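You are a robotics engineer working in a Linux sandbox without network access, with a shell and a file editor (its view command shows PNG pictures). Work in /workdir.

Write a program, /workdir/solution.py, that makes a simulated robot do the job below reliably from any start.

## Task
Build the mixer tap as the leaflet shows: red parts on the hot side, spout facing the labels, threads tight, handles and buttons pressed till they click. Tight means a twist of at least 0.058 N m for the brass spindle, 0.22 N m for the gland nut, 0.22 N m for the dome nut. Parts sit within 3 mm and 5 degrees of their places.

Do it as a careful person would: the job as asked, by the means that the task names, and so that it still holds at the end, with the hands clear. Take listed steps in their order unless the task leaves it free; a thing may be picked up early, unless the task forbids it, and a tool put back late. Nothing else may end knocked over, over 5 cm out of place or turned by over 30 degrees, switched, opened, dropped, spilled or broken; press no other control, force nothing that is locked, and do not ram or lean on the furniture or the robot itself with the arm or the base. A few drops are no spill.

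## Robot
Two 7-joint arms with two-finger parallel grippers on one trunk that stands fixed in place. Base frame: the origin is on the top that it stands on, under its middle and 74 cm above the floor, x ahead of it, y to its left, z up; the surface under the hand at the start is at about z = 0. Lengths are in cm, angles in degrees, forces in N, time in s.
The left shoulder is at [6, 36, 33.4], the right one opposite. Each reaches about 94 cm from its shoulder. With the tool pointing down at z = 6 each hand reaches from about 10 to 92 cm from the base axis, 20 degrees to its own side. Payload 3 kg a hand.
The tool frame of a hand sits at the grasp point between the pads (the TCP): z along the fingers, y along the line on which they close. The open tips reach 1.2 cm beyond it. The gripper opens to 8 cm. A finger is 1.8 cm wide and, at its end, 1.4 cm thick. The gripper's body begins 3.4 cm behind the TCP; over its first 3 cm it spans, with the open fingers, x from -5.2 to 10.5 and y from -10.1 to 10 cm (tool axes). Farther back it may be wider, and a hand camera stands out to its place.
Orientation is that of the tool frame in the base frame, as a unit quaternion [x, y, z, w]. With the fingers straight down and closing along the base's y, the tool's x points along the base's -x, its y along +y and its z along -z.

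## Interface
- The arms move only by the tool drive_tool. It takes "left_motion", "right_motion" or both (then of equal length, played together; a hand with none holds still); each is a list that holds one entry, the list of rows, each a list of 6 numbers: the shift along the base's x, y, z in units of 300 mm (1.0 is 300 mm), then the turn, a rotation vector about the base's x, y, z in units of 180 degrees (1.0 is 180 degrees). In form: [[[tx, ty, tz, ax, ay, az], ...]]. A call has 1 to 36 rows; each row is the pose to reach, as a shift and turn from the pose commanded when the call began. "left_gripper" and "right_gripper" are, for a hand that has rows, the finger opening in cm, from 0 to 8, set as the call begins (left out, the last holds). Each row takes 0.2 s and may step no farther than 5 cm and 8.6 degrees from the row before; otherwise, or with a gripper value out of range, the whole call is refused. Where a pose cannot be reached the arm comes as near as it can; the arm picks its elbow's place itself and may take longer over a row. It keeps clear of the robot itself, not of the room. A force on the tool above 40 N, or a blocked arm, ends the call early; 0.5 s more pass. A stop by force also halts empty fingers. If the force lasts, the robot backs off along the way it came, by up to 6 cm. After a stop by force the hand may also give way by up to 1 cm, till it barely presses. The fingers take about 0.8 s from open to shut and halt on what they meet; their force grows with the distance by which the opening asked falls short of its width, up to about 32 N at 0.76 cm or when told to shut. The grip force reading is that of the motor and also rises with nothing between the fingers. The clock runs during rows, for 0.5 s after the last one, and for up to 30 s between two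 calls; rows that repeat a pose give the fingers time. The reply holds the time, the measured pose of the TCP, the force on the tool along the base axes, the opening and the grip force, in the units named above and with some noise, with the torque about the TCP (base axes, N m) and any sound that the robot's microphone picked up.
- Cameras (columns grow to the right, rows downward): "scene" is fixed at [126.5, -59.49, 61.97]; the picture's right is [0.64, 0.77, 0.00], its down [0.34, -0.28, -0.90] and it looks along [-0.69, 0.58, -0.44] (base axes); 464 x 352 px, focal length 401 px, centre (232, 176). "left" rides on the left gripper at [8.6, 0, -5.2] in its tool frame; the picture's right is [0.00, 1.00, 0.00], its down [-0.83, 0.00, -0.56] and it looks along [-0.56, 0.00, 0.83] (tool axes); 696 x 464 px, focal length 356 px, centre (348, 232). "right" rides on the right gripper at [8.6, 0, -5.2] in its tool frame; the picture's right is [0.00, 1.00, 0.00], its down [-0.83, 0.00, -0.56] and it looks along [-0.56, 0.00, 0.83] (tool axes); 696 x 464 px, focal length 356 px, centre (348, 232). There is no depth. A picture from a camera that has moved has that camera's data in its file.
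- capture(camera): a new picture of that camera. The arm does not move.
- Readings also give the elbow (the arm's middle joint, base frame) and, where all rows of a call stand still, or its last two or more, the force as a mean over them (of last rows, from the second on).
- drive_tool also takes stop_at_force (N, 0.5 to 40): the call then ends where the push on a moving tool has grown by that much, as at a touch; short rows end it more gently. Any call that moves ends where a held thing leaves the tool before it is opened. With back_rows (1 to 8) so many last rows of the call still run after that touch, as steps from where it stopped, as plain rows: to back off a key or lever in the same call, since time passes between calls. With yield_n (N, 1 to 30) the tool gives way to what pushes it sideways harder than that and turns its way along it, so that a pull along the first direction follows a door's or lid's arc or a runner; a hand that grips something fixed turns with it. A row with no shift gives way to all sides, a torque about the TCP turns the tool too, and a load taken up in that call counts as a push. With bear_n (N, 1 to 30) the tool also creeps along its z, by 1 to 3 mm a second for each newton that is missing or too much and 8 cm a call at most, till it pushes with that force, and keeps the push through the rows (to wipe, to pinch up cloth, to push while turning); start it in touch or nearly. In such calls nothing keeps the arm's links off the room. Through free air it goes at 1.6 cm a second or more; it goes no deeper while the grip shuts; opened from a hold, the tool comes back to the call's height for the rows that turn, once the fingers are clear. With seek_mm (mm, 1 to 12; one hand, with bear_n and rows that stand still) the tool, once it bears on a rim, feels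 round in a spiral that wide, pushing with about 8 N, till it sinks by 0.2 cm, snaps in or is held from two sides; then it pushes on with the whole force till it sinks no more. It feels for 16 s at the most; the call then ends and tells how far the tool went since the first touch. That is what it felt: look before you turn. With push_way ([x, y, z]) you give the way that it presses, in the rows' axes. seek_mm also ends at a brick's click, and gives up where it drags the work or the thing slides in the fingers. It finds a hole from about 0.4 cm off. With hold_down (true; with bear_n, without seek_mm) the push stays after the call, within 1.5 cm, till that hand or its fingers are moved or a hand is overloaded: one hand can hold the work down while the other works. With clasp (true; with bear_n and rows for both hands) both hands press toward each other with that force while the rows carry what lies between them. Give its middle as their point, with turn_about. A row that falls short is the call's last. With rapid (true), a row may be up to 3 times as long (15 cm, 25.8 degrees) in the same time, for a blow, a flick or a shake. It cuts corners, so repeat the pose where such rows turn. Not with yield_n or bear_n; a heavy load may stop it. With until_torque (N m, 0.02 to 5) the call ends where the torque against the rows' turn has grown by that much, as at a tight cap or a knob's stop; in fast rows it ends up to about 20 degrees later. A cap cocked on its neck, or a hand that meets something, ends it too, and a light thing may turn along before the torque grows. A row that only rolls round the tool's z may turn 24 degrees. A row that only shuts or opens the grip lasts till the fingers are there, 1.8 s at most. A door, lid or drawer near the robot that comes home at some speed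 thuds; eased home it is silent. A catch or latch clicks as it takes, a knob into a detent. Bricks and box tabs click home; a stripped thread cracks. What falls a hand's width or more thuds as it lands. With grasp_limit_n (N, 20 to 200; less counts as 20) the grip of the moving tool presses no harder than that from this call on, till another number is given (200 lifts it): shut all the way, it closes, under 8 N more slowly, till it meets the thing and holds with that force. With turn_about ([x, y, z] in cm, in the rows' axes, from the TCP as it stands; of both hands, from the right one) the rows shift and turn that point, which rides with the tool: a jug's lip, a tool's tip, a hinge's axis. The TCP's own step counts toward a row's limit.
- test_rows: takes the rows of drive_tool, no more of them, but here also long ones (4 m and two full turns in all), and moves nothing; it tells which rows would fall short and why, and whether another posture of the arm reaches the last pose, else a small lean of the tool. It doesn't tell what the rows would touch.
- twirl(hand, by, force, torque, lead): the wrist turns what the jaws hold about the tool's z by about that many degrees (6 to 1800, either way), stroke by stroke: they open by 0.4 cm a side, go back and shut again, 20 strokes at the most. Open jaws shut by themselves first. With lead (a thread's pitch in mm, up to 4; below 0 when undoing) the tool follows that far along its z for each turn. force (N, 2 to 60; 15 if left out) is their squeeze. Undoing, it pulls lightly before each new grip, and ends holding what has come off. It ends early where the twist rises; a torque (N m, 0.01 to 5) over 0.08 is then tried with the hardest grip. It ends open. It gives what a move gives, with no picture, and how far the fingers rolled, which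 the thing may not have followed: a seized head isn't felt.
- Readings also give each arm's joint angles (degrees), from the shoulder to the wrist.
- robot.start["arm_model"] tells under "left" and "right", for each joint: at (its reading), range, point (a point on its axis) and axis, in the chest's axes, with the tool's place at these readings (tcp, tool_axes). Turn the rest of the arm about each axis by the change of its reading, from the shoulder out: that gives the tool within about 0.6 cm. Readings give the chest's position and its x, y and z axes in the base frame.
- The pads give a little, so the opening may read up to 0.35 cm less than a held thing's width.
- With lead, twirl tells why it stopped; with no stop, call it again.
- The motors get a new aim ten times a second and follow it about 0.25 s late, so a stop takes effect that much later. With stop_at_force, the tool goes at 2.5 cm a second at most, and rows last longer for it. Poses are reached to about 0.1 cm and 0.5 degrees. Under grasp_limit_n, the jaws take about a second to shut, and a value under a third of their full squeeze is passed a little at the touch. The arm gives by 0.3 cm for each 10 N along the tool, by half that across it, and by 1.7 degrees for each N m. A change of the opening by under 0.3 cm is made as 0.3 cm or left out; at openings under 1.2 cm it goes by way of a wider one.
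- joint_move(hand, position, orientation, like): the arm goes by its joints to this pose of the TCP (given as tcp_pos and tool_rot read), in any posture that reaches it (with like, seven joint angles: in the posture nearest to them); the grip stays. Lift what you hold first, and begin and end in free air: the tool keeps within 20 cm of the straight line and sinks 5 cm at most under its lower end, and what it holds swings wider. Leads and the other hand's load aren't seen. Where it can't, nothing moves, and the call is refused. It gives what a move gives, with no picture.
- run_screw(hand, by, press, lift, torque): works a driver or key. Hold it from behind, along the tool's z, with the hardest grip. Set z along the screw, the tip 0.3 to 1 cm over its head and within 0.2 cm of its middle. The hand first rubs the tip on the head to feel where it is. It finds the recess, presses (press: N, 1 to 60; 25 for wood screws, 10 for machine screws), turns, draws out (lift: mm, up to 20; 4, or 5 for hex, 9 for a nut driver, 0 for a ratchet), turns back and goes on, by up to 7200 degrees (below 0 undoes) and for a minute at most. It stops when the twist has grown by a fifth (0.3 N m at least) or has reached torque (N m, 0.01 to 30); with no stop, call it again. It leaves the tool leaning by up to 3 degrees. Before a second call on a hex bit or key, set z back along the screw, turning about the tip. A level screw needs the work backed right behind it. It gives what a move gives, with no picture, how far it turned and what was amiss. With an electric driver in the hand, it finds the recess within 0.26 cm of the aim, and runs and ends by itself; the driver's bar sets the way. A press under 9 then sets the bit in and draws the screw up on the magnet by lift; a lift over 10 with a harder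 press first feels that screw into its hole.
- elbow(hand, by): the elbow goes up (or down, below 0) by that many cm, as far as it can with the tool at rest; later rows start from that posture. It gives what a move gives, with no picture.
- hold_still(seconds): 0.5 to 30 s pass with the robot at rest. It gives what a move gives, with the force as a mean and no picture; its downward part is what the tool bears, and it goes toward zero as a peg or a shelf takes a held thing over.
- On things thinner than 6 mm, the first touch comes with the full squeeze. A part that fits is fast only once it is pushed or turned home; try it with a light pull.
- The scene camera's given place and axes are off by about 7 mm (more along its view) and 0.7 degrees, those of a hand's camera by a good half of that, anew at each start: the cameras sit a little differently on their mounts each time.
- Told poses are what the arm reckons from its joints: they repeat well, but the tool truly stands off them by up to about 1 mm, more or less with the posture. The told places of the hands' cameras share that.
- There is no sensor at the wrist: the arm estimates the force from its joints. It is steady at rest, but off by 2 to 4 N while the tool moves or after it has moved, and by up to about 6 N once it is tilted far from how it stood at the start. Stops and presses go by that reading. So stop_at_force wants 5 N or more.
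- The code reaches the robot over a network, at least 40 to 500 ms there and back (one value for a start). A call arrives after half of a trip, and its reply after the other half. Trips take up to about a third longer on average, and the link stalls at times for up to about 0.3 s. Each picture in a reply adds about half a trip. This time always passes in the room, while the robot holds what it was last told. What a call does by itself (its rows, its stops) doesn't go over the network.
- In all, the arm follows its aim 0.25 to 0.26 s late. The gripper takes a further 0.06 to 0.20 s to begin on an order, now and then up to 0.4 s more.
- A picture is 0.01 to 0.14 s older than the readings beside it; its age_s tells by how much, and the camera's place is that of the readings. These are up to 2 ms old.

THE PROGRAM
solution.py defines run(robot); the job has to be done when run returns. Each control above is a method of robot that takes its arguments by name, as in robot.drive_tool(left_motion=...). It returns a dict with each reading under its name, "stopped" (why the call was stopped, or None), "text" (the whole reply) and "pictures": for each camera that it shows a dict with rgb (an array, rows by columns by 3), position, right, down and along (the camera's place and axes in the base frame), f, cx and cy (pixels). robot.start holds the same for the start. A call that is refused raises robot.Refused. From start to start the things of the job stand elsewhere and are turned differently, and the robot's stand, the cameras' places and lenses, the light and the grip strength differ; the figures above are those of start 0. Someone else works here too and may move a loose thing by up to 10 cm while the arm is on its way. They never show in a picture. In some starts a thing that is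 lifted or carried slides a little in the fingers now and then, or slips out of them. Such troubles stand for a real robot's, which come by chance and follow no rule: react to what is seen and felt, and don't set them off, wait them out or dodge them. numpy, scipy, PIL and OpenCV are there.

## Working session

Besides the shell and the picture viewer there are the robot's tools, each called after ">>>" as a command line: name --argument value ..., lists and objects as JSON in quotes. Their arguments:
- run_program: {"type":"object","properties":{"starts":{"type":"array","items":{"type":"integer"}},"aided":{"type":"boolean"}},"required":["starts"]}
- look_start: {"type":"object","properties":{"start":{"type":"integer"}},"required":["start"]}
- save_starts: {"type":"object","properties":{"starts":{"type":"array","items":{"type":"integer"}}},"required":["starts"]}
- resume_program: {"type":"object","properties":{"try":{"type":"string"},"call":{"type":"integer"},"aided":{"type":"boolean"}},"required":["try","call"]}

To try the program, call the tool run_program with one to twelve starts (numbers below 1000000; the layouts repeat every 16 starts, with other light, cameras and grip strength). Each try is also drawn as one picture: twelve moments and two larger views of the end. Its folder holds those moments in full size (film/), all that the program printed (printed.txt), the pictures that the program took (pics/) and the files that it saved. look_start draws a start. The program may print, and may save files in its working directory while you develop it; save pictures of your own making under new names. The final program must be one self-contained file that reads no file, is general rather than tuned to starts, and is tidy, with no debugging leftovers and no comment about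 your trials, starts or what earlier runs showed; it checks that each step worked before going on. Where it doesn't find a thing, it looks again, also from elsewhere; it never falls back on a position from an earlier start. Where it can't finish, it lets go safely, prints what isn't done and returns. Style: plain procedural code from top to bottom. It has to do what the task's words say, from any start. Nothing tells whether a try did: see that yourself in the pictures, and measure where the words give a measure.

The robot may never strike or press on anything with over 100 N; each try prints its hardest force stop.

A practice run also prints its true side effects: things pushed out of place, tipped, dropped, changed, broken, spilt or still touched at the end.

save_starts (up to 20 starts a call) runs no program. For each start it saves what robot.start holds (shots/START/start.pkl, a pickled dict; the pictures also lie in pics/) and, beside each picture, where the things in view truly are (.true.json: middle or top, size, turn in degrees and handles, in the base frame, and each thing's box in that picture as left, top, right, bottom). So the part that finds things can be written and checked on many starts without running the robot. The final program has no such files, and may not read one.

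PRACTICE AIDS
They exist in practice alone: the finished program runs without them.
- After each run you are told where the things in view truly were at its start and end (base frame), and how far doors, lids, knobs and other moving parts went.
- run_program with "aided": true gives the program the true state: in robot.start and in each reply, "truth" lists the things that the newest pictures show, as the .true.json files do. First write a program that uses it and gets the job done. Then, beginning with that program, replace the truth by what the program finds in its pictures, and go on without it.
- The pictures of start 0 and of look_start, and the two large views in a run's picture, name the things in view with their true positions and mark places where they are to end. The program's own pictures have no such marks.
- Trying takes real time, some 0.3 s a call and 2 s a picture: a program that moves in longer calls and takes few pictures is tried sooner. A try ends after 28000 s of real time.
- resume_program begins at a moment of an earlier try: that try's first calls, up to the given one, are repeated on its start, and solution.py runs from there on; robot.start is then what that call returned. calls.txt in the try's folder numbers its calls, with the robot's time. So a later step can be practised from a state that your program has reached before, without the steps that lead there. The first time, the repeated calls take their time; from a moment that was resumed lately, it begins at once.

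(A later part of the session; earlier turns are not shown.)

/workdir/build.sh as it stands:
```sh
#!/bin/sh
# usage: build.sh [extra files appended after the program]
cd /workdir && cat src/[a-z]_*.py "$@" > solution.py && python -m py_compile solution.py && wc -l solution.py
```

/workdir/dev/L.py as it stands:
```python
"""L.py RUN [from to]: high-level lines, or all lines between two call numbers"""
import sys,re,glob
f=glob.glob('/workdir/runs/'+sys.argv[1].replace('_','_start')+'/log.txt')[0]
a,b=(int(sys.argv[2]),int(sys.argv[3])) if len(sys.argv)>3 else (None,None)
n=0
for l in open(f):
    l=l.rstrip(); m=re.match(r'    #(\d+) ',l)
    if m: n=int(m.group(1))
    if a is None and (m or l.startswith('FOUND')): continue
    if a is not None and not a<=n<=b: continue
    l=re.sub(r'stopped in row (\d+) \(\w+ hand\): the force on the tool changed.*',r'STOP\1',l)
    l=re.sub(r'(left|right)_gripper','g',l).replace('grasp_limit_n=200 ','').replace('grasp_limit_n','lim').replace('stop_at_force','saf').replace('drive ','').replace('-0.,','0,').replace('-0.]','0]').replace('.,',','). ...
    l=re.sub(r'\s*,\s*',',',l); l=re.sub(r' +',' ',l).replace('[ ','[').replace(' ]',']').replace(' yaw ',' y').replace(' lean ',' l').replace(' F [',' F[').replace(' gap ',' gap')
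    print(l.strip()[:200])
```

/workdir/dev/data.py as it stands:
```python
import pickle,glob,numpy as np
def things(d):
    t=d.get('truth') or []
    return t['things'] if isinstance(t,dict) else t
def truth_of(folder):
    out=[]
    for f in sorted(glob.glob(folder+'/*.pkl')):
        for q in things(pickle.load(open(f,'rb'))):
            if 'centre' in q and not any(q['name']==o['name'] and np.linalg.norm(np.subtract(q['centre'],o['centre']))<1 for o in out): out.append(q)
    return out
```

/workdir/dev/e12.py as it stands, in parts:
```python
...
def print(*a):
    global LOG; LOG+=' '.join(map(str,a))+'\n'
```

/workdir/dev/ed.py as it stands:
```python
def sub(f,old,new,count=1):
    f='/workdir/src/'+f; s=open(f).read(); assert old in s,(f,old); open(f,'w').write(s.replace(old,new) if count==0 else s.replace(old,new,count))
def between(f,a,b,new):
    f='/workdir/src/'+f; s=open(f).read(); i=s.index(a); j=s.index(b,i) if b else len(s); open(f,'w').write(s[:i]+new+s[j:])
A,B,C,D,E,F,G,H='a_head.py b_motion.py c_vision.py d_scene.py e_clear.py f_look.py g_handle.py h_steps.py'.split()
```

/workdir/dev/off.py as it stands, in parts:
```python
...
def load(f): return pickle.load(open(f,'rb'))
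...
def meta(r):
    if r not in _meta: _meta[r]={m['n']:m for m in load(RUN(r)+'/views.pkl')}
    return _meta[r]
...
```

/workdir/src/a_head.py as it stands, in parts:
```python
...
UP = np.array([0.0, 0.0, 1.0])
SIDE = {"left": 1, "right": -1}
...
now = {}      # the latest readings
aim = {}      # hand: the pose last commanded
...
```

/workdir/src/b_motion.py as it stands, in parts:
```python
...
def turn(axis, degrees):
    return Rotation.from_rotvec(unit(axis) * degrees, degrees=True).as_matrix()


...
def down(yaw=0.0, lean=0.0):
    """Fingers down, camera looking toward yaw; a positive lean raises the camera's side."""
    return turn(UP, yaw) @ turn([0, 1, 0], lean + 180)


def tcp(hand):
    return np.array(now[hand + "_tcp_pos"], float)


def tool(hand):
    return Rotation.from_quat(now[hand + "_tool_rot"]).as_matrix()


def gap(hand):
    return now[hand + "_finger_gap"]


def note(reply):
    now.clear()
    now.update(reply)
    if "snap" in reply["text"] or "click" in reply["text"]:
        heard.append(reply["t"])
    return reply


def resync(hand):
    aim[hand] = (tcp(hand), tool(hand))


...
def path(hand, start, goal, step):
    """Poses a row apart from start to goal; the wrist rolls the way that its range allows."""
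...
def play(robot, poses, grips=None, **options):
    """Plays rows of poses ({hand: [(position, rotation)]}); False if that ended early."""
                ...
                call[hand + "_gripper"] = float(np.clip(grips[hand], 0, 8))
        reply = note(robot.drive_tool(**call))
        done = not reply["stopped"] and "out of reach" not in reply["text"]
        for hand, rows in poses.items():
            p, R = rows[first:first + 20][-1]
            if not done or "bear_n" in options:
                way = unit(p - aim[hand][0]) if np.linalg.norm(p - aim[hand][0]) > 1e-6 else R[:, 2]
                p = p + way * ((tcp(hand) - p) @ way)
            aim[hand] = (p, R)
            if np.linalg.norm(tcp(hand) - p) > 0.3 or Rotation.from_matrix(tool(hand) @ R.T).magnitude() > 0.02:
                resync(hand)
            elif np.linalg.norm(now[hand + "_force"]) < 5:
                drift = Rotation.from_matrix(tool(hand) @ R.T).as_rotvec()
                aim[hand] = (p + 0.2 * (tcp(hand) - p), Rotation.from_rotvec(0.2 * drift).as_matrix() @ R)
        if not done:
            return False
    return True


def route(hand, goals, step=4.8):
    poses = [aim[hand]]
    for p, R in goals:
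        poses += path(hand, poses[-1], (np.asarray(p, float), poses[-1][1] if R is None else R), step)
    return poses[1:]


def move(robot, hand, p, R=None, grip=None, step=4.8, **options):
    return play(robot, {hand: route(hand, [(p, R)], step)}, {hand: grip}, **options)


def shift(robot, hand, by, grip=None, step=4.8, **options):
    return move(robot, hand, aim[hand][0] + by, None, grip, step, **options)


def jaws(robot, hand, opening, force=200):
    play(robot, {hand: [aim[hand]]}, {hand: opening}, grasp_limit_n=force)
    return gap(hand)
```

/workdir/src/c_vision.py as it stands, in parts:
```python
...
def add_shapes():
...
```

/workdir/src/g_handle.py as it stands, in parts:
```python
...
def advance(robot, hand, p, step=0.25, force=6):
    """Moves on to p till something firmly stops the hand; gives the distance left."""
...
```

```bash
cd /workdir; cat runs/015_start0/printed.txt | cut -c1-200 | head -30; echo ...; cat runs/016_start0/printed.txt | cut -c1-200 | head -30; echo ...; for r in 017_start0 017_start32 018_start0 018_start32; do echo == $r; head -14 runs/$r/log.txt | cut -c1-200; done
```

```text
grip t 9.9 r [67.01, -35.0, 2.5] [0.0, 0.1, 0.1] F [-0.2, -0.7, 0.9] Tz -0.06 gap 3.51 17.9 q7 1.3 
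lift t 11.4 r [66.95, -35.04, 3.96] [0.1, -0.1, 0.1] F [-0.7, -1.6, -1.0] Tz -0.14 gap 1.93 14.0 q7 1.2 
up t 13.3 r [66.97, -35.07, 19.94] [0.1, -0.1, 0.1] F [0.1, 0.2, 0.1] Tz -0.02 gap 1.87 17.0 q7 0.9 
grip t 23.3 r [67.55, -0.39, 2.78] [-0.2, -6.2, 164.8] F [0.6, -0.4, 0.6] Tz 0.01 gap 1.64 32.2 q7 -124.4 
lift t 24.8 r [67.55, -0.43, 4.3] [-0.2, -6.0, 164.7] F [0.7, -0.6, -0.9] Tz -0.06 gap 1.64 32.1 q7 -124.4 
up t 26.0 r [67.54, -0.4, 10.0] [-0.1, -6.1, 164.8] F [-0.5, 0.7, -1.1] Tz 0.06 gap 1.64 31.8 q7 -124.7 
   TRUE ('t seal', [67.2, -33.1, 2.0], 101.0, 29) (' spout', [65.7, 0.1, 10.1], -105.0, 3)
   TRUE ('t seal', [67.2, -33.1, 2.0], 101.0, 29) (' spout', [65.6, 0.1, 2.9], -105.0, 3)
grip t 38.3 r [71.78, -1.52, 5.03] [-3.3, -0.2, 75.2] F [-0.5, -0.7, 0.7] Tz 0.01 gap 3.49 31.4 q7 -39.8 
lift t 39.8 r [71.83, -1.52, 6.54] [-3.4, -0.3, 75.2] F [-1.3, -0.6, -2.3] Tz -0.03 gap 3.49 32.0 q7 -39.9 
up t 41.6 r [71.81, -1.55, 19.95] [-3.3, -0.1, 75.2] F [0.3, -0.6, -1.8] Tz 0.03 gap 3.49 32.0 q7 -41.3 
   TRUE ('t seal', [67.2, -33.1, 2.0], 101.0, 29) (' spout', [65.7, 0.1, 17.8], -105.0, 3)
   TRUE ('t seal', [67.2, -33.1, 2.0], 101.0, 29) (' spout', [57.0, -0.9, 13.8], 90.0, 1)
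in t 54.6 r [50.5, -1.0, 9.76] [0.2, 0.2, -89.8] F [-0.2, -0.4, -2.2] Tz 0.11 gap 3.49 32.0 q7 -199.2 stopped in row 2 (right hand): the force on the tool changed by as much as was asked; the commande
   TRUE ('t seal', [67.2, -33.1, 2.0], 101.0, 29) (' spout', [57.0, -1.0, 8.0], 90.0, 0)
bear10 t 57.2 r [50.55, -0.96, 9.73] [0.1, 0.2, -90.2] F [-2.3, -3.3, 7.7] Tz 0.08 gap 3.49 32.0 q7 -198.8 
   TRUE ('t seal', [67.2, -33.1, 2.0], 101.0, 29) (' spout', [57.0, -1.0, 7.9], 90.0, 0)
   TRUE ('t seal', [67.2, -33.1, 2.0], 101.0, 29) (' spout', [57.0, -1.0, 7.8], 90.0, 2)
grip t 75.3 l [61.02, 27.83, 2.13] [-0.0, 0.0, -0.1] F [-2.0, 0.1, 3.5] Tz 0.1 gap 3.55 31.4 q7 7.5 
lift t 76.8 l [61.01, 27.81, 3.59] [-0.0, 0.0, -0.1] F [-1.3, 0.6, -0.6] Tz 0.11 gap 3.55 32.0 q7 7.6 
up t 78.8 l [61.02, 27.81, 19.97] [-0.0, 0.0, -0.1] F [-0.5, -0.2, -1.7] Tz 0.08 gap 3.55 31.8 q7 8.2 
   TRUE ('me nut', [50.4, -1.0, 12.7], -60.0, 0)
in t 83.7 l [50.52, -0.98, 11.99] [0.0, -0.1, -0.1] F [-0.6, -0.1, 0.5] Tz 0.21 gap 3.55 31.5 q7 44.2 stopped in row 5 (left hand): the force on the tool changed by as much as was asked; the commanded
   TRUE ('me nut', [50.5, -1.0, 11.7], -60.0, 0)
twirl t 103.8 l [50.51, -1.0, 11.82] [-0.1, 0.1, -179.9] F [-0.2, 0.6, 1.2] Tz 0.06 gap 5.46 0.2 q7 -119.1 fingers rolled: 360.0 | strokes: 3
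   TRUE ('t seal', [67.2, -33.1, 2.0], 101.0, 29) (' spout', [56.9, -1.0, 7.8], 90.0, 2) ('me nut', [50.5, -1.0, 11.6], -60.0, 0)
twirl t 134.3 l [50.5, -0.97, 11.7] [-0.1, 0.6, 180.0] F [-0.9, 0.5, 0.6] Tz 0.21 gap 5.44 0.0 q7 -118.8 fingers rolled: 360.0 | strokes: 4
   TRUE ('t seal', [67.2, -33.1, 2.0], 101.0, 29) (' spout', [56.9, -1.0, 7.8], 90.0, 2) ('me nut', [50.5, -1.0, 11.4], -60.0, 0)
twirl t 165.0 l [50.48, -0.98, 11.57] [0.2, 0.8, 179.9] F [-0.5, 0.4, 0.4] Tz 0.29 gap 5.44 0.1 q7 -118.7 fingers rolled: 360.0 | strokes: 4
   TRUE ('t seal', [67.2, -33.1, 2.0], 101.0, 29) (' spout', [56.9, -1.0, 7.8], 90.0, 2) ('me nut', [50.5, -1.0, 11.3], -58.0, 0)
...
grip t 9.4 r [67.02, -35.05, 2.61] [0.0, 0.1, 0.1] F [-0.7, -0.7, 1.4] Tz 0.02 gap 3.55 10.8 q7 1.6 
lift t 10.5 r [67.05, -35.04, 3.57] [0.0, 0.0, 0.1] F [0.3, -1.0, -0.6] Tz -0.14 gap 3.23 0.8 q7 1.6 stopped in row 3 (right hand): the held thing left the tool; the commanded pose is now the measured
up t 12.0 r [66.96, -35.01, 14.99] [0.0, 0.0, 0.1] F [0.5, -0.6, -0.6] Tz -0.05 gap 3.23 1.0 q7 1.4 
   TRUE ('t seal', [67.0, -35.0, 14.2], 90.0, 4)
   TRUE ('t seal', [50.5, -1.0, 11.4], 135.0, 4)
in t 17.8 r [50.57, -0.96, 10.41] [-0.0, -0.1, 44.8] F [1.4, 0.8, 2.3] Tz 0.14 gap 3.55 10.8 q7 1.9 stopped in row 8 (right hand): the force on the tool changed by as much as was asked; the commanded 
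   TRUE ('t seal', [50.5, -1.0, 9.6], 135.0, 4)
   TRUE ('t seal', [50.5, -1.0, 9.6], 135.0, 4)
back t 27.5 r [50.54, -0.96, 18.47] [0.1, 0.3, -147.6] F [0.2, -0.5, 0.6] Tz 0.01 gap 5.04 0.0 q7 -161.1 
forth t 30.8 r [50.61, -1.02, 18.52] [0.2, 0.1, -70.5] F [0.0, -0.2, 0.7] Tz -0.03 gap 5.04 0.1 q7 109.8 
back t 33.9 r [50.53, -1.04, 18.68] [0.1, 0.2, -147.6] F [-0.2, 0.1, 0.1] Tz 0.13 gap 5.04 0.1 q7 -161.8 
forth t 37.1 r [50.55, -1.01, 18.47] [-0.0, -0.2, -70.4] F [1.0, -0.6, -0.3] Tz -0.03 gap 5.04 0.0 q7 109.8 
back t 40.2 r [50.53, -1.05, 18.7] [-0.1, 0.0, -147.4] F [-0.7, -0.9, -0.5] Tz 0.08 gap 5.04 0.0 q7 -162.3 
forth t 43.4 r [50.5, -0.96, 18.48] [-0.0, -0.2, -70.5] F [0.4, -0.4, -0.1] Tz 0.05 gap 5.04 0.0 q7 109.7 
back t 44.8 r [50.48, -0.93, 18.47] [0.1, 0.0, -8.9] F [-0.2, -0.5, -0.6] Tz 0.01 gap 5.04 0.0 q7 50.1 stopped in row 4 (right hand): the torque grew by the amount asked; the commanded pose is now the
row 1 steps farther than a row can; nothing moved
row 1 steps farther than a row can; nothing moved
...
== 017_start0
   TRUE ('t seal', [50.4, -1.0, 11.5], 135.0, 1)
in t 16.6 r [50.51, -0.99, 10.35] [-0.2, 0.1, 45.0] F [1.1, 0.0, 1.0] Tz 0.01 gap 3.55 11.1 q7 1.9 stopped in row 8 (right hand): the force on the tool changed by as much as was asked; the commanded p
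   TRUE ('t seal', [50.5, -1.0, 9.6], 135.0, 1)
bear10 t 26.4 r [50.51, -0.99, 9.61] [-0.3, -0.4, 44.6] F [1.1, -0.6, -0.4] Tz 0.06 gap 3.53 10.6 q7 2.9 the right tool went since the first touch: [0.0, 0.0, -0.71] | stopped in row 8 (right hand): i
   TRUE ('t seal', [50.4, -1.1, 9.3], 134.0, 1)
   TRUE ('t seal', [50.4, -1.1, 9.3], 134.0, 1)
grip t 35.3 r [47.37, -27.66, 2.8] [0.0, -0.3, -0.1] F [0.0, 1.5, 0.8] Tz 0.02 gap 2.08 32.0 q7 16.2 
lift t 36.8 r [47.38, -27.69, 4.29] [0.0, -0.2, -0.1] F [0.0, 0.1, -0.7] Tz 0.02 gap 2.08 32.1 q7 15.7 
up t 38.7 r [47.36, -27.66, 19.96] [0.0, -0.2, -0.1] F [-0.1, -0.3, -0.6] Tz -0.1 gap 2.08 32.4 q7 10.4 
   TRUE ('button', [64.0, -23.3, 5.8], 146.0, 0)
in t 43.2 r [64.0, -23.25, 5.77] [-0.1, -0.1, -0.2] F [-0.3, -0.6, 1.2] Tz 0.0 gap 2.08 31.6 q7 16.3 stopped in row 6 (right hand): the force on the tool changed by as much as was asked; the commanded
   TRUE ('button', [64.0, -23.3, 4.6], 146.0, 0)
bear25 t 45.8 r [64.08, -23.26, 5.54] [-0.1, -0.3, -0.2] F [-9.5, -2.1, 24.9] Tz 0.02 gap 2.08 32.3 q7 16.4 heard: snap
   TRUE ('button', [64.1, -23.3, 4.5], 146.0, 1)
== 017_start32
   TRUE ('t seal', [50.5, -1.0, 11.6], 135.0, 2)
in t 18.6 r [50.48, -0.93, 10.29] [-0.3, -0.2, 45.0] F [1.9, -0.3, 1.0] Tz -0.11 gap 3.54 12.4 q7 2.0 stopped in row 9 (right hand): the force on the tool changed by as much as was asked; the commande
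   TRUE ('t seal', [50.5, -0.9, 9.7], 135.0, 3)
bear10 t 32.6 r [50.51, -0.94, 9.73] [-0.5, -0.0, 43.5] F [-1.1, -1.4, 2.3] Tz 0.01 gap 3.54 12.7 q7 3.8 the right tool went since the first touch: [0.0, -0.01, -0.51] | stopped in row 8 (right hand):
   TRUE ('t seal', [50.4, -1.0, 9.3], 134.0, 4)
   TRUE ('t seal', [50.4, -1.0, 9.3], 134.0, 4)
grip t 42.3 r [47.38, -27.66, 2.83] [0.2, -0.2, 0.1] F [0.3, 0.4, 1.8] Tz -0.08 gap 2.05 37.3 q7 14.9 
lift t 43.9 r [47.34, -27.72, 4.3] [0.1, -0.1, 0.1] F [0.9, 1.3, -0.2] Tz -0.24 gap 2.05 37.0 q7 14.4 
up t 45.9 r [47.35, -27.7, 19.99] [0.0, 0.0, 0.1] F [0.0, -0.1, 0.3] Tz -0.13 gap 2.05 36.7 q7 10.1 
   TRUE ('button', [64.0, -23.2, 5.9], 146.0, 1)
in t 50.7 r [63.99, -23.32, 5.77] [0.0, 0.0, 0.1] F [0.9, 0.1, -0.3] Tz 0.01 gap 2.05 36.9 q7 15.5 stopped in row 6 (right hand): the force on the tool changed by as much as was asked; the commanded p
   TRUE ('button', [64.0, -23.2, 4.6], 146.0, 1)
bear25 t 53.6 r [64.19, -23.29, 5.61] [0.2, -0.3, 0.1] F [-7.2, -1.0, 24.4] Tz 0.04 gap 2.05 36.7 q7 15.3 heard: snap
   TRUE ('button', [64.2, -23.2, 4.5], 146.0, 2)
== 018_start0
   TRUE ('t seal', [50.5, -1.0, 11.5], 135.0, 4)
in t 16.5 r [50.53, -0.95, 10.28] [-0.1, -0.1, 45.0] F [0.6, 0.5, 0.9] Tz 0.05 gap 3.55 10.9 q7 1.8 stopped in row 9 (right hand): the force on the tool changed by as much as was asked; the commanded 
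   TRUE ('t seal', [50.5, -0.9, 9.5], 135.0, 4)
   TRUE ('t seal', [50.5, -1.0, 9.5], 135.0, 4)
push t 23.5 r [50.56, -1.0, 7.76] [-0.1, -0.2, 45.1] F [-3.6, -3.5, 15.3] Tz -0.07 gap 2.54 0.4 q7 2.8 
   TRUE ('t seal', [50.6, -0.9, 6.3], 135.0, 0)
bear25 t 26.5 r [50.56, -1.0, 7.4] [0.0, -0.3, 45.1] F [-6.0, -4.6, 24.2] Tz -0.06 gap 2.54 0.0 q7 2.8 
   TRUE ('t seal', [50.6, -0.9, 5.9], 135.0, 0)
   TRUE ('t seal', [50.6, -0.9, 6.0], 135.0, 0)
grip t 39.0 r [71.7, -1.52, 5.08] [3.3, 0.4, -105.0] F [-0.6, -0.6, 0.3] Tz 0.04 gap 3.49 32.0 q7 -205.2 
lift t 40.5 r [71.76, -1.54, 6.53] [3.4, 0.3, -105.0] F [0.3, -1.0, -2.2] Tz 0.05 gap 3.49 32.3 q7 -205.3 
up t 42.3 r [71.77, -1.54, 19.99] [3.3, 0.4, -105.1] F [1.0, 0.4, -1.7] Tz -0.02 gap 3.49 31.5 q7 -208.3 
   TRUE ('t seal', [50.6, -0.9, 6.0], 135.0, 0) (' spout', [56.9, -0.9, 13.8], 90.0, 1)
in t 53.2 r [50.5, -0.97, 10.28] [0.1, -0.1, 89.8] F [-0.9, -0.2, 0.9] Tz 0.08 gap 3.49 32.1 q7 -38.0 stopped in row 20 (right hand): the force on the tool changed by as much as was asked; the command
== 018_start32
   TRUE ('t seal', [50.5, -1.0, 11.5], 135.0, 2)
in t 17.9 r [50.52, -0.96, 10.32] [-0.2, -0.2, 44.9] F [1.7, 0.5, 1.2] Tz -0.1 gap 3.54 12.8 q7 1.9 stopped in row 9 (right hand): the force on the tool changed by as much as was asked; the commanded 
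   TRUE ('t seal', [50.5, -0.9, 9.6], 135.0, 3)
   TRUE ('t seal', [50.5, -0.9, 9.6], 135.0, 3)
push t 25.9 r [50.54, -1.01, 7.7] [-0.2, -0.3, 44.9] F [-3.1, -1.7, 14.8] Tz -0.02 gap 2.46 0.4 q7 3.1 
   TRUE ('t seal', [50.6, -1.0, 6.3], 135.0, 0)
bear25 t 29.2 r [50.56, -1.0, 7.4] [0.0, -0.3, 44.9] F [-7.0, -4.4, 24.1] Tz 0.02 gap 2.46 1.2 q7 2.9 
   TRUE ('t seal', [50.6, -1.0, 5.9], 135.0, 0)
   TRUE ('t seal', [50.6, -0.9, 6.0], 135.0, 0)
grip t 42.8 r [71.83, -1.55, 5.05] [3.6, 0.1, -104.8] F [-2.4, -1.0, 1.4] Tz -0.08 gap 3.48 37.0 q7 -205.3 
lift t 44.6 r [71.8, -1.52, 6.5] [3.3, 0.2, -104.8] F [0.0, 0.7, -1.3] Tz -0.1 gap 3.48 37.7 q7 -205.7 
up t 46.4 r [71.84, -1.58, 20.03] [3.1, 0.3, -104.9] F [-0.5, 0.7, 0.6] Tz -0.16 gap 3.48 36.9 q7 -208.7 
   TRUE ('t seal', [50.6, -0.9, 6.0], 135.0, 0) (' spout', [57.0, -0.9, 13.8], 91.0, 1)
in t 57.8 r [50.5, -1.03, 10.32] [-0.1, 0.1, 90.2] F [-0.2, -1.3, 0.5] Tz -0.02 gap 3.48 36.9 q7 -38.1 stopped in row 20 (right hand): the force on the tool changed by as much as was asked; the comman
```

```bash
cd /workdir; python dev/L.py 020_13 395 412 | cut -c1-260; sed -n 1,200p runs/020_start13/log.txt | grep -m3 "seek" | cut -c1-400
```

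```text
#395 t1096 r saf=15 [50.57,-10.89,12.62] y-0 l0 F[-1,2,0] gap3.24
PICK right fit cost 7 gap3.24 [0.03,0.,0.71] [0,0,-1]
#396 t1099 r [50.57,-11.,12.77] y45 l0 F[-2,1,0] gap3.20
INHAND #397 [0.01,0.06,0.2] [0.03,0.,0.71] [0,0,-1] seal [50.55,-11.02,12.06] tilt 0 hd 124 sc 0.86 T-m [0.05,0.22,-2.71] tilt 16
#398 t1100 r [50.58,-10.95,12.36] y45 l0 F[-1,1,0] gap3.20
#399 t1102 r saf=6 [50.61,-10.96,11.22] y45 l0 F[-1,1,1] gap3.20 STOP7
#400 t1104 r saf=6 [50.6,-10.98,11.22] y45 l0 F[-1,1,1] gap3.20 STOP3
#401 t1112 r bear_n=9 seek_mm=3 [50.26,-11.42,10.52] y42 l1 F[-1,1,2] gap3.20 the right tool went since the first touch: [-0.32,-0.44,-0.68] | stopped in row 3 (right hand): it sank and bears again,or
IN seal foot 9.76
#402 t1113 r g=4.4 [50.26,-11.42,10.5] y42 l1 F[-1,1,1] gap4.41
#403 t1114 r [50.25,-11.41,12.98] y42 l1 F[-1,0,1] gap4.41
#404 t1116 r g=2.5 [50.56,-10.97,13.04] y42 l0 F[0,1,0] gap2.50
#405 t1117 r g=2.5 [50.56,-10.97,13.04] y42 l0 F[0,1,0] gap2.50
#406 t1119 r saf=6 [50.58,-10.96,11.5] y42 l0 F[-1,2,2] gap2.50 STOP6
#407 t1120 r saf=6 [50.58,-10.98,11.47] y42 l0 F[-1,2,1] gap2.50 STOP2
FEEL seal right 4.03
#408 t1122 r saf=28 [50.66,-10.96,10.75] y42 l0 F[0,1,0] gap2.50 STOP9
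#409 t1126 r saf=28 [50.66,-10.99,8.53] y42 l0 F[-2,-4,18] gap2.50
#410 t1128 r saf=20 [50.63,-10.99,7.54] y42 l0 F[-2,-4,20] gap2.50
#411 t1130 r [50.63,-10.98,7.53] y42 l0 F[-2,-4,20] gap2.50
#412 t1131 r [50.52,-11.08,8.71] y42 l0 F[-1,1,0] gap2.50
DONE seal post t1131 #412 cpu 102
```

```bash
cd /workdir; python - <<'E'
exec(open('dev/ed.py').read())
sub(B,'''            aim[hand] = (p, R)
            if np.linalg.norm(tcp(hand) - p) > 0.3 or Rotation.from_matrix(tool(hand) @ R.T).magnitude() > 0.02:
                resync(hand)
            elif np.linalg.norm(now[hand + "_force"]) < 5:
                drift = Rotation.from_matrix(tool(hand) @ R.T).as_rotvec()
                aim[hand] = (p + 0.2 * (tcp(hand) - p), Rotation.from_rotvec(0.2 * drift).as_matrix() @ R)
''','''            lag, twist = tcp(hand) - p, Rotation.from_matrix(tool(hand) @ R.T).as_rotvec()
            if done and np.linalg.norm(now[hand + "_force"]) > 7:
                aim[hand] = (p, R)
            elif np.linalg.norm(lag) > 0.3 or np.linalg.norm(twist) > 0.02:
                resync(hand)
            else:
                aim[hand] = (p + 0.2 * lag, Rotation.from_rotvec(0.2 * twist).as_matrix() @ R)
''')
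E
python - <<'E'
import pickle
s=pickle.load(open('/workdir/shots/3/start.pkl','rb')) if __import__('os').path.exists('/workdir/shots/3/start.pkl') else None
print(s.keys())
exec(open('/workdir/dev/off.py').read())
for q in meta('020_3')[311]['truth']: print(q)
E
cat > dev/x1.py <<'E'


LOG = []
def say(*a):
    LOG.append(' '.join(x if isinstance(x, str) else np.array2string(np.asarray(x, float), precision=2, suppress_small=True, separator=',') for x in a))
def tru(robot, name, cam):
    t = robot.capture(camera=cam)['truth']; t = t['things'] if isinstance(t, dict) else t
    return next((q for q in t if name in q['name']), None)
def st(robot, tag, h='right', see=True):
    q = tru(robot, 'seal', h) if see else None
    ex = [l for l in now['text'].split('\n') if l.startswith(('stopped', 'the right', 'heard'))]
    say(tag, 't%.0f' % now['t'], tcp(h), 'F', np.round(now[h + '_force']), 'gap %.2f g%.0f' % (gap(h), now[h + '_grasp_force']), *(['seal-tcp', np.subtract(q['centre'], tcp(h)), 'z %.1f tilt %s' % (q['centre'][2], q['tilt'])] if q else []), ' | '.join(e[:110] for e in ex))
def run(robot):
    try: go(robot)
    finally: open('log.txt', 'w').write('\n'.join(LOG) + '\n')
def go(robot):
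    add_shapes(); note(robot.start); h = 'right'
    for k in SIDE: resync(k)
    t = robot.start['truth']; t = t['things'] if isinstance(t, dict) else t
    b = next(q for q in t if 'body' in q['name']); Y0 = b['centre'][1]
    rng = np.random.default_rng(int(robot.start['pictures']['scene']['rgb'].sum()))
    w = rng.choice([3.25, 3.05]); S = rng.choice([1, 2]); off = turn(UP, rng.uniform(0, 360))[:, 0] * 0.12
    say('w', w, 'S', S, 'off', off, 'body', b['centre'])
    move(robot, 'left', [50, 40, 35])
    s = np.array([67, Y0 - 34, 1.95])
    play(robot, {h: route(h, [(s + UP * 14, down(0)), (s + UP * 3, down(0))])}, {h: 4.6})
    advance(robot, h, s + UP * 0.35, 0.4); st(robot, 'at')
    jaws(robot, h, w); st(robot, 'grip', see=False)
    advance(robot, h, s + UP * 2.75, 0.15, 15); st(robot, 'lift')
    shift(robot, h, UP * 12, step=3)
    P = np.array([50.55, Y0, 0]) + off
    move(robot, h, P + UP * 12.6, down(45), step=3.5); st(robot, 'over')
    advance(robot, h, P + UP * 8); st(robot, 'touch')
    jaws(robot, h, 0); st(robot, 'firm')
    if S == 1:
        play(robot, {h: [aim[h]] * 3}, bear_n=12, seek_mm=2); resync(h); st(robot, 'seek')
    ok = move(robot, h, aim[h][0] * [1, 1, 0] + UP * 7.2, step=0.25, stop_at_force=28); st(robot, 'push')
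    if tcp(h)[2] > 8.8:
        play(robot, {h: [aim[h]] * 3}, bear_n=18, seek_mm=3); resync(h); st(robot, 'seek2')
        ok = move(robot, h, aim[h][0] * [1, 1, 0] + UP * 7.2, step=0.25, stop_at_force=28); st(robot, 'push2')
    jaws(robot, h, 4.7); move(robot, h, P + UP * 12); jaws(robot, h, 2.5); st(robot, 'free')
    move(robot, h, P + UP * 6.5, step=0.25, stop_at_force=28); st(robot, 'tips')
    shift(robot, h, UP * 6); st(robot, 'end')
E
./build.sh dev/x1.py
```

```text
dict_keys(['stopped', 'text', 't', 'left_tcp_pos', 'left_tool_rot', 'left_force', 'left_torque', 'left_finger_gap', 'left_grasp_force', 'left_joint angles', 'left_elbow', 'right_tcp_pos', 'right_tool_rot', 'right_force', 'right_torque', 'right_finger_gap', 'right_grasp_force', 'right_joint angles', 'right_elbow', 'chest position', 'chest axes', 'pictures', 'arm_model'])
{'name': 'brass washer', 'centre': [50.5, -16.2, 8.0], 'size': [2.5, 2.4, 0.2], 'yaw': 136.0, 'tilt': 0, 'foot_top_z': [7.9, 8.1]}
{'name': 'cone packing', 'centre': [50.5, -16.2, 8.5], 'size': [2.4, 2.3, 0.8], 'yaw': 90.0, 'tilt': 0, 'foot_top_z': [8.1, 8.9]}
{'name': 'black jumper valve', 'centre': [50.4, 4.1, 7.1], 'size': [1.9, 1.9, 3.2], 'yaw': 144.0, 'tilt': 0, 'foot_top_z': [5.5, 8.7]}
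{'name': 'brass washer', 'centre': [50.4, 4.1, 8.0], 'size': [2.5, 2.4, 0.2], 'yaw': 90.0, 'tilt': 0, 'foot_top_z': [7.9, 8.1]}
{'name': 'cone packing', 'centre': [50.4, 4.1, 8.5], 'size': [2.4, 2.3, 0.8], 'yaw': 90.0, 'tilt': 0, 'foot_top_z': [8.1, 8.9]}
{'name': 'spout seal', 'centre': [50.6, -6.0, 11.5], 'size': [3.6, 3.5, 0.5], 'yaw': 135.0, 'tilt': 0, 'foot_top_z': [11.2, 11.8]}
{'name': 'swivel spout', 'centre': [68.4, -19.5, 2.5], 'size': [3.6, 16.4, 4.4], 'yaw': 73.0, 'tilt': 7, 'foot_top_z': [-0.6, 5.7]}
{'name': 'brass spindle', 'centre': [50.5, -16.2, 9.1], 'size': [1.9, 1.8, 5.8], 'yaw': -49.0, 'tilt': 0, 'foot_top_z': [6.2, 12.0]}
{'name': 'gland nut', 'centre': [50.5, -16.2, 8.1], 'size': [3.8, 3.7, 2.2], 'yaw': -42.0, 'tilt': 0, 'foot_top_z': [7.0, 9.2]}
{'name': 'fluted handle', 'centre': [53.6, -38.6, 2.6], 'size': [4.9, 4.8, 3.4], 'yaw': -114.0, 'tilt': 0, 'foot_top_z': [0.9, 4.3]}
{'name': 'red index button', 'centre': [51.5, 21.0, 1.7], 'size': [2.2, 2.2, 1.5], 'yaw': -92.0, 'tilt': 0, 'foot_top_z': [0.9, 2.4]}
{'name': 'brass spindle', 'centre': [50.4, 4.1, 9.1], 'size': [1.9, 1.8, 5.8], 'yaw': -59.0, 'tilt': 0, 'foot_top_z': [6.2, 12.0]}
{'name': 'gland nut', 'centre': [50.4, 4.1, 8.1], 'size': [3.8, 3.7, 2.2], 'yaw': 88.0, 'tilt': 0, 'foot_top_z': [7.0, 9.2]}
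{'name': 'fluted handle', 'centre': [40.4, 1.9, 2.6], 'size': [4.9, 4.8, 3.4], 'yaw': -46.0, 'tilt': 0, 'foot_top_z': [0.9, 4.3]}
{'name': 'blue index button', 'centre': [46.9, -35.3, 1.7], 'size': [2.2, 2.2, 1.5], 'yaw': -134.0, 'tilt': 0, 'foot_top_z': [0.9, 2.4]}
{'name': 'dome nut', 'centre': [69.5, 32.8, 1.6], 'size': [3.6, 3.5, 2.0], 'yaw': 131.0, 'tilt': 25, 'foot_top_z': [-0.3, 3.6]}
1346 solution.py
```

```bash
cd /workdir; cat dev/data.py | head -30; python - <<'E'
import json,glob
for f in sorted(glob.glob('/workdir/shots/3/pics/*.true.json')):
    t=json.load(open(f)); t=t['things'] if isinstance(t,dict) else t
    print(f,[(q['name'],q.get('centre') or q.get('top')) for q in t if not any(k in q['name'] for k in ('valve','nut','spindle','button','handle','washer','packing'))])
E
```

```text
import pickle,glob,numpy as np
def things(d):
    t=d.get('truth') or []
    return t['things'] if isinstance(t,dict) else t
def truth_of(folder):
    out=[]
    for f in sorted(glob.glob(folder+'/*.pkl')):
        for q in things(pickle.load(open(f,'rb'))):
            if 'centre' in q and not any(q['name']==o['name'] and np.linalg.norm(np.subtract(q['centre'],o['centre']))<1 for o in out): out.append(q)
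    return out
/workdir/shots/3/pics/000_left.true.json [('spout seal', [67.0, -40.0, 2.2]), ('swivel spout', [68.4, -19.4, 2.5])]
/workdir/shots/3/pics/000_right.true.json [('spout seal', [67.0, -40.0, 2.2]), ('swivel spout', [68.4, -19.4, 2.5])]
/workdir/shots/3/pics/000_scene.true.json [('spout seal', [67.0, -40.0, 2.2]), ('swivel spout', [68.4, -19.4, 2.5])]
```

```bash
cd /workdir; python - <<'E'
s=open('dev/x1.py').read()
s=s.replace("b = next(q for q in t if 'body' in q['name']); Y0 = b['centre'][1]","b = next(q for q in t if 'seal' in q['name']); Y0 = b['centre'][1] + 34")
open('dev/x1.py','w').write(s)
import json,glob
for k in range(16):
    t=json.load(open('/workdir/shots/%d/pics/000_scene.true.json'%k)); t=t['things'] if isinstance(t,dict) else t
    print(k,[(q.get('centre')) for q in t if 'seal' in q['name']],end=' ')
E
./build.sh dev/x1.py
```

```text
0 [[67.0, -35.0, 2.2]] 1 [[67.0, -35.0, 2.2]] 2 [[67.0, -40.0, 2.2]] 3 [[67.0, -40.0, 2.2]] 4 [[67.0, -45.0, 2.2]] 5 [[67.0, -40.0, 2.2]] 6 [[67.0, -40.0, 2.2]] 7 [[67.0, -40.0, 2.2]] 8 [[67.0, -40.0, 2.2]] 9 [[67.0, -40.0, 2.2]] 10 [[67.0, -40.0, 2.2]] 11 [[67.0, -35.0, 2.2]] 12 [[67.0, -40.0, 2.2]] 13 [[67.0, -45.0, 2.2]] 14 [[67.0, -40.0, 2.2]] 15 [[67.0, -40.0, 2.2]] 1346 solution.py
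```

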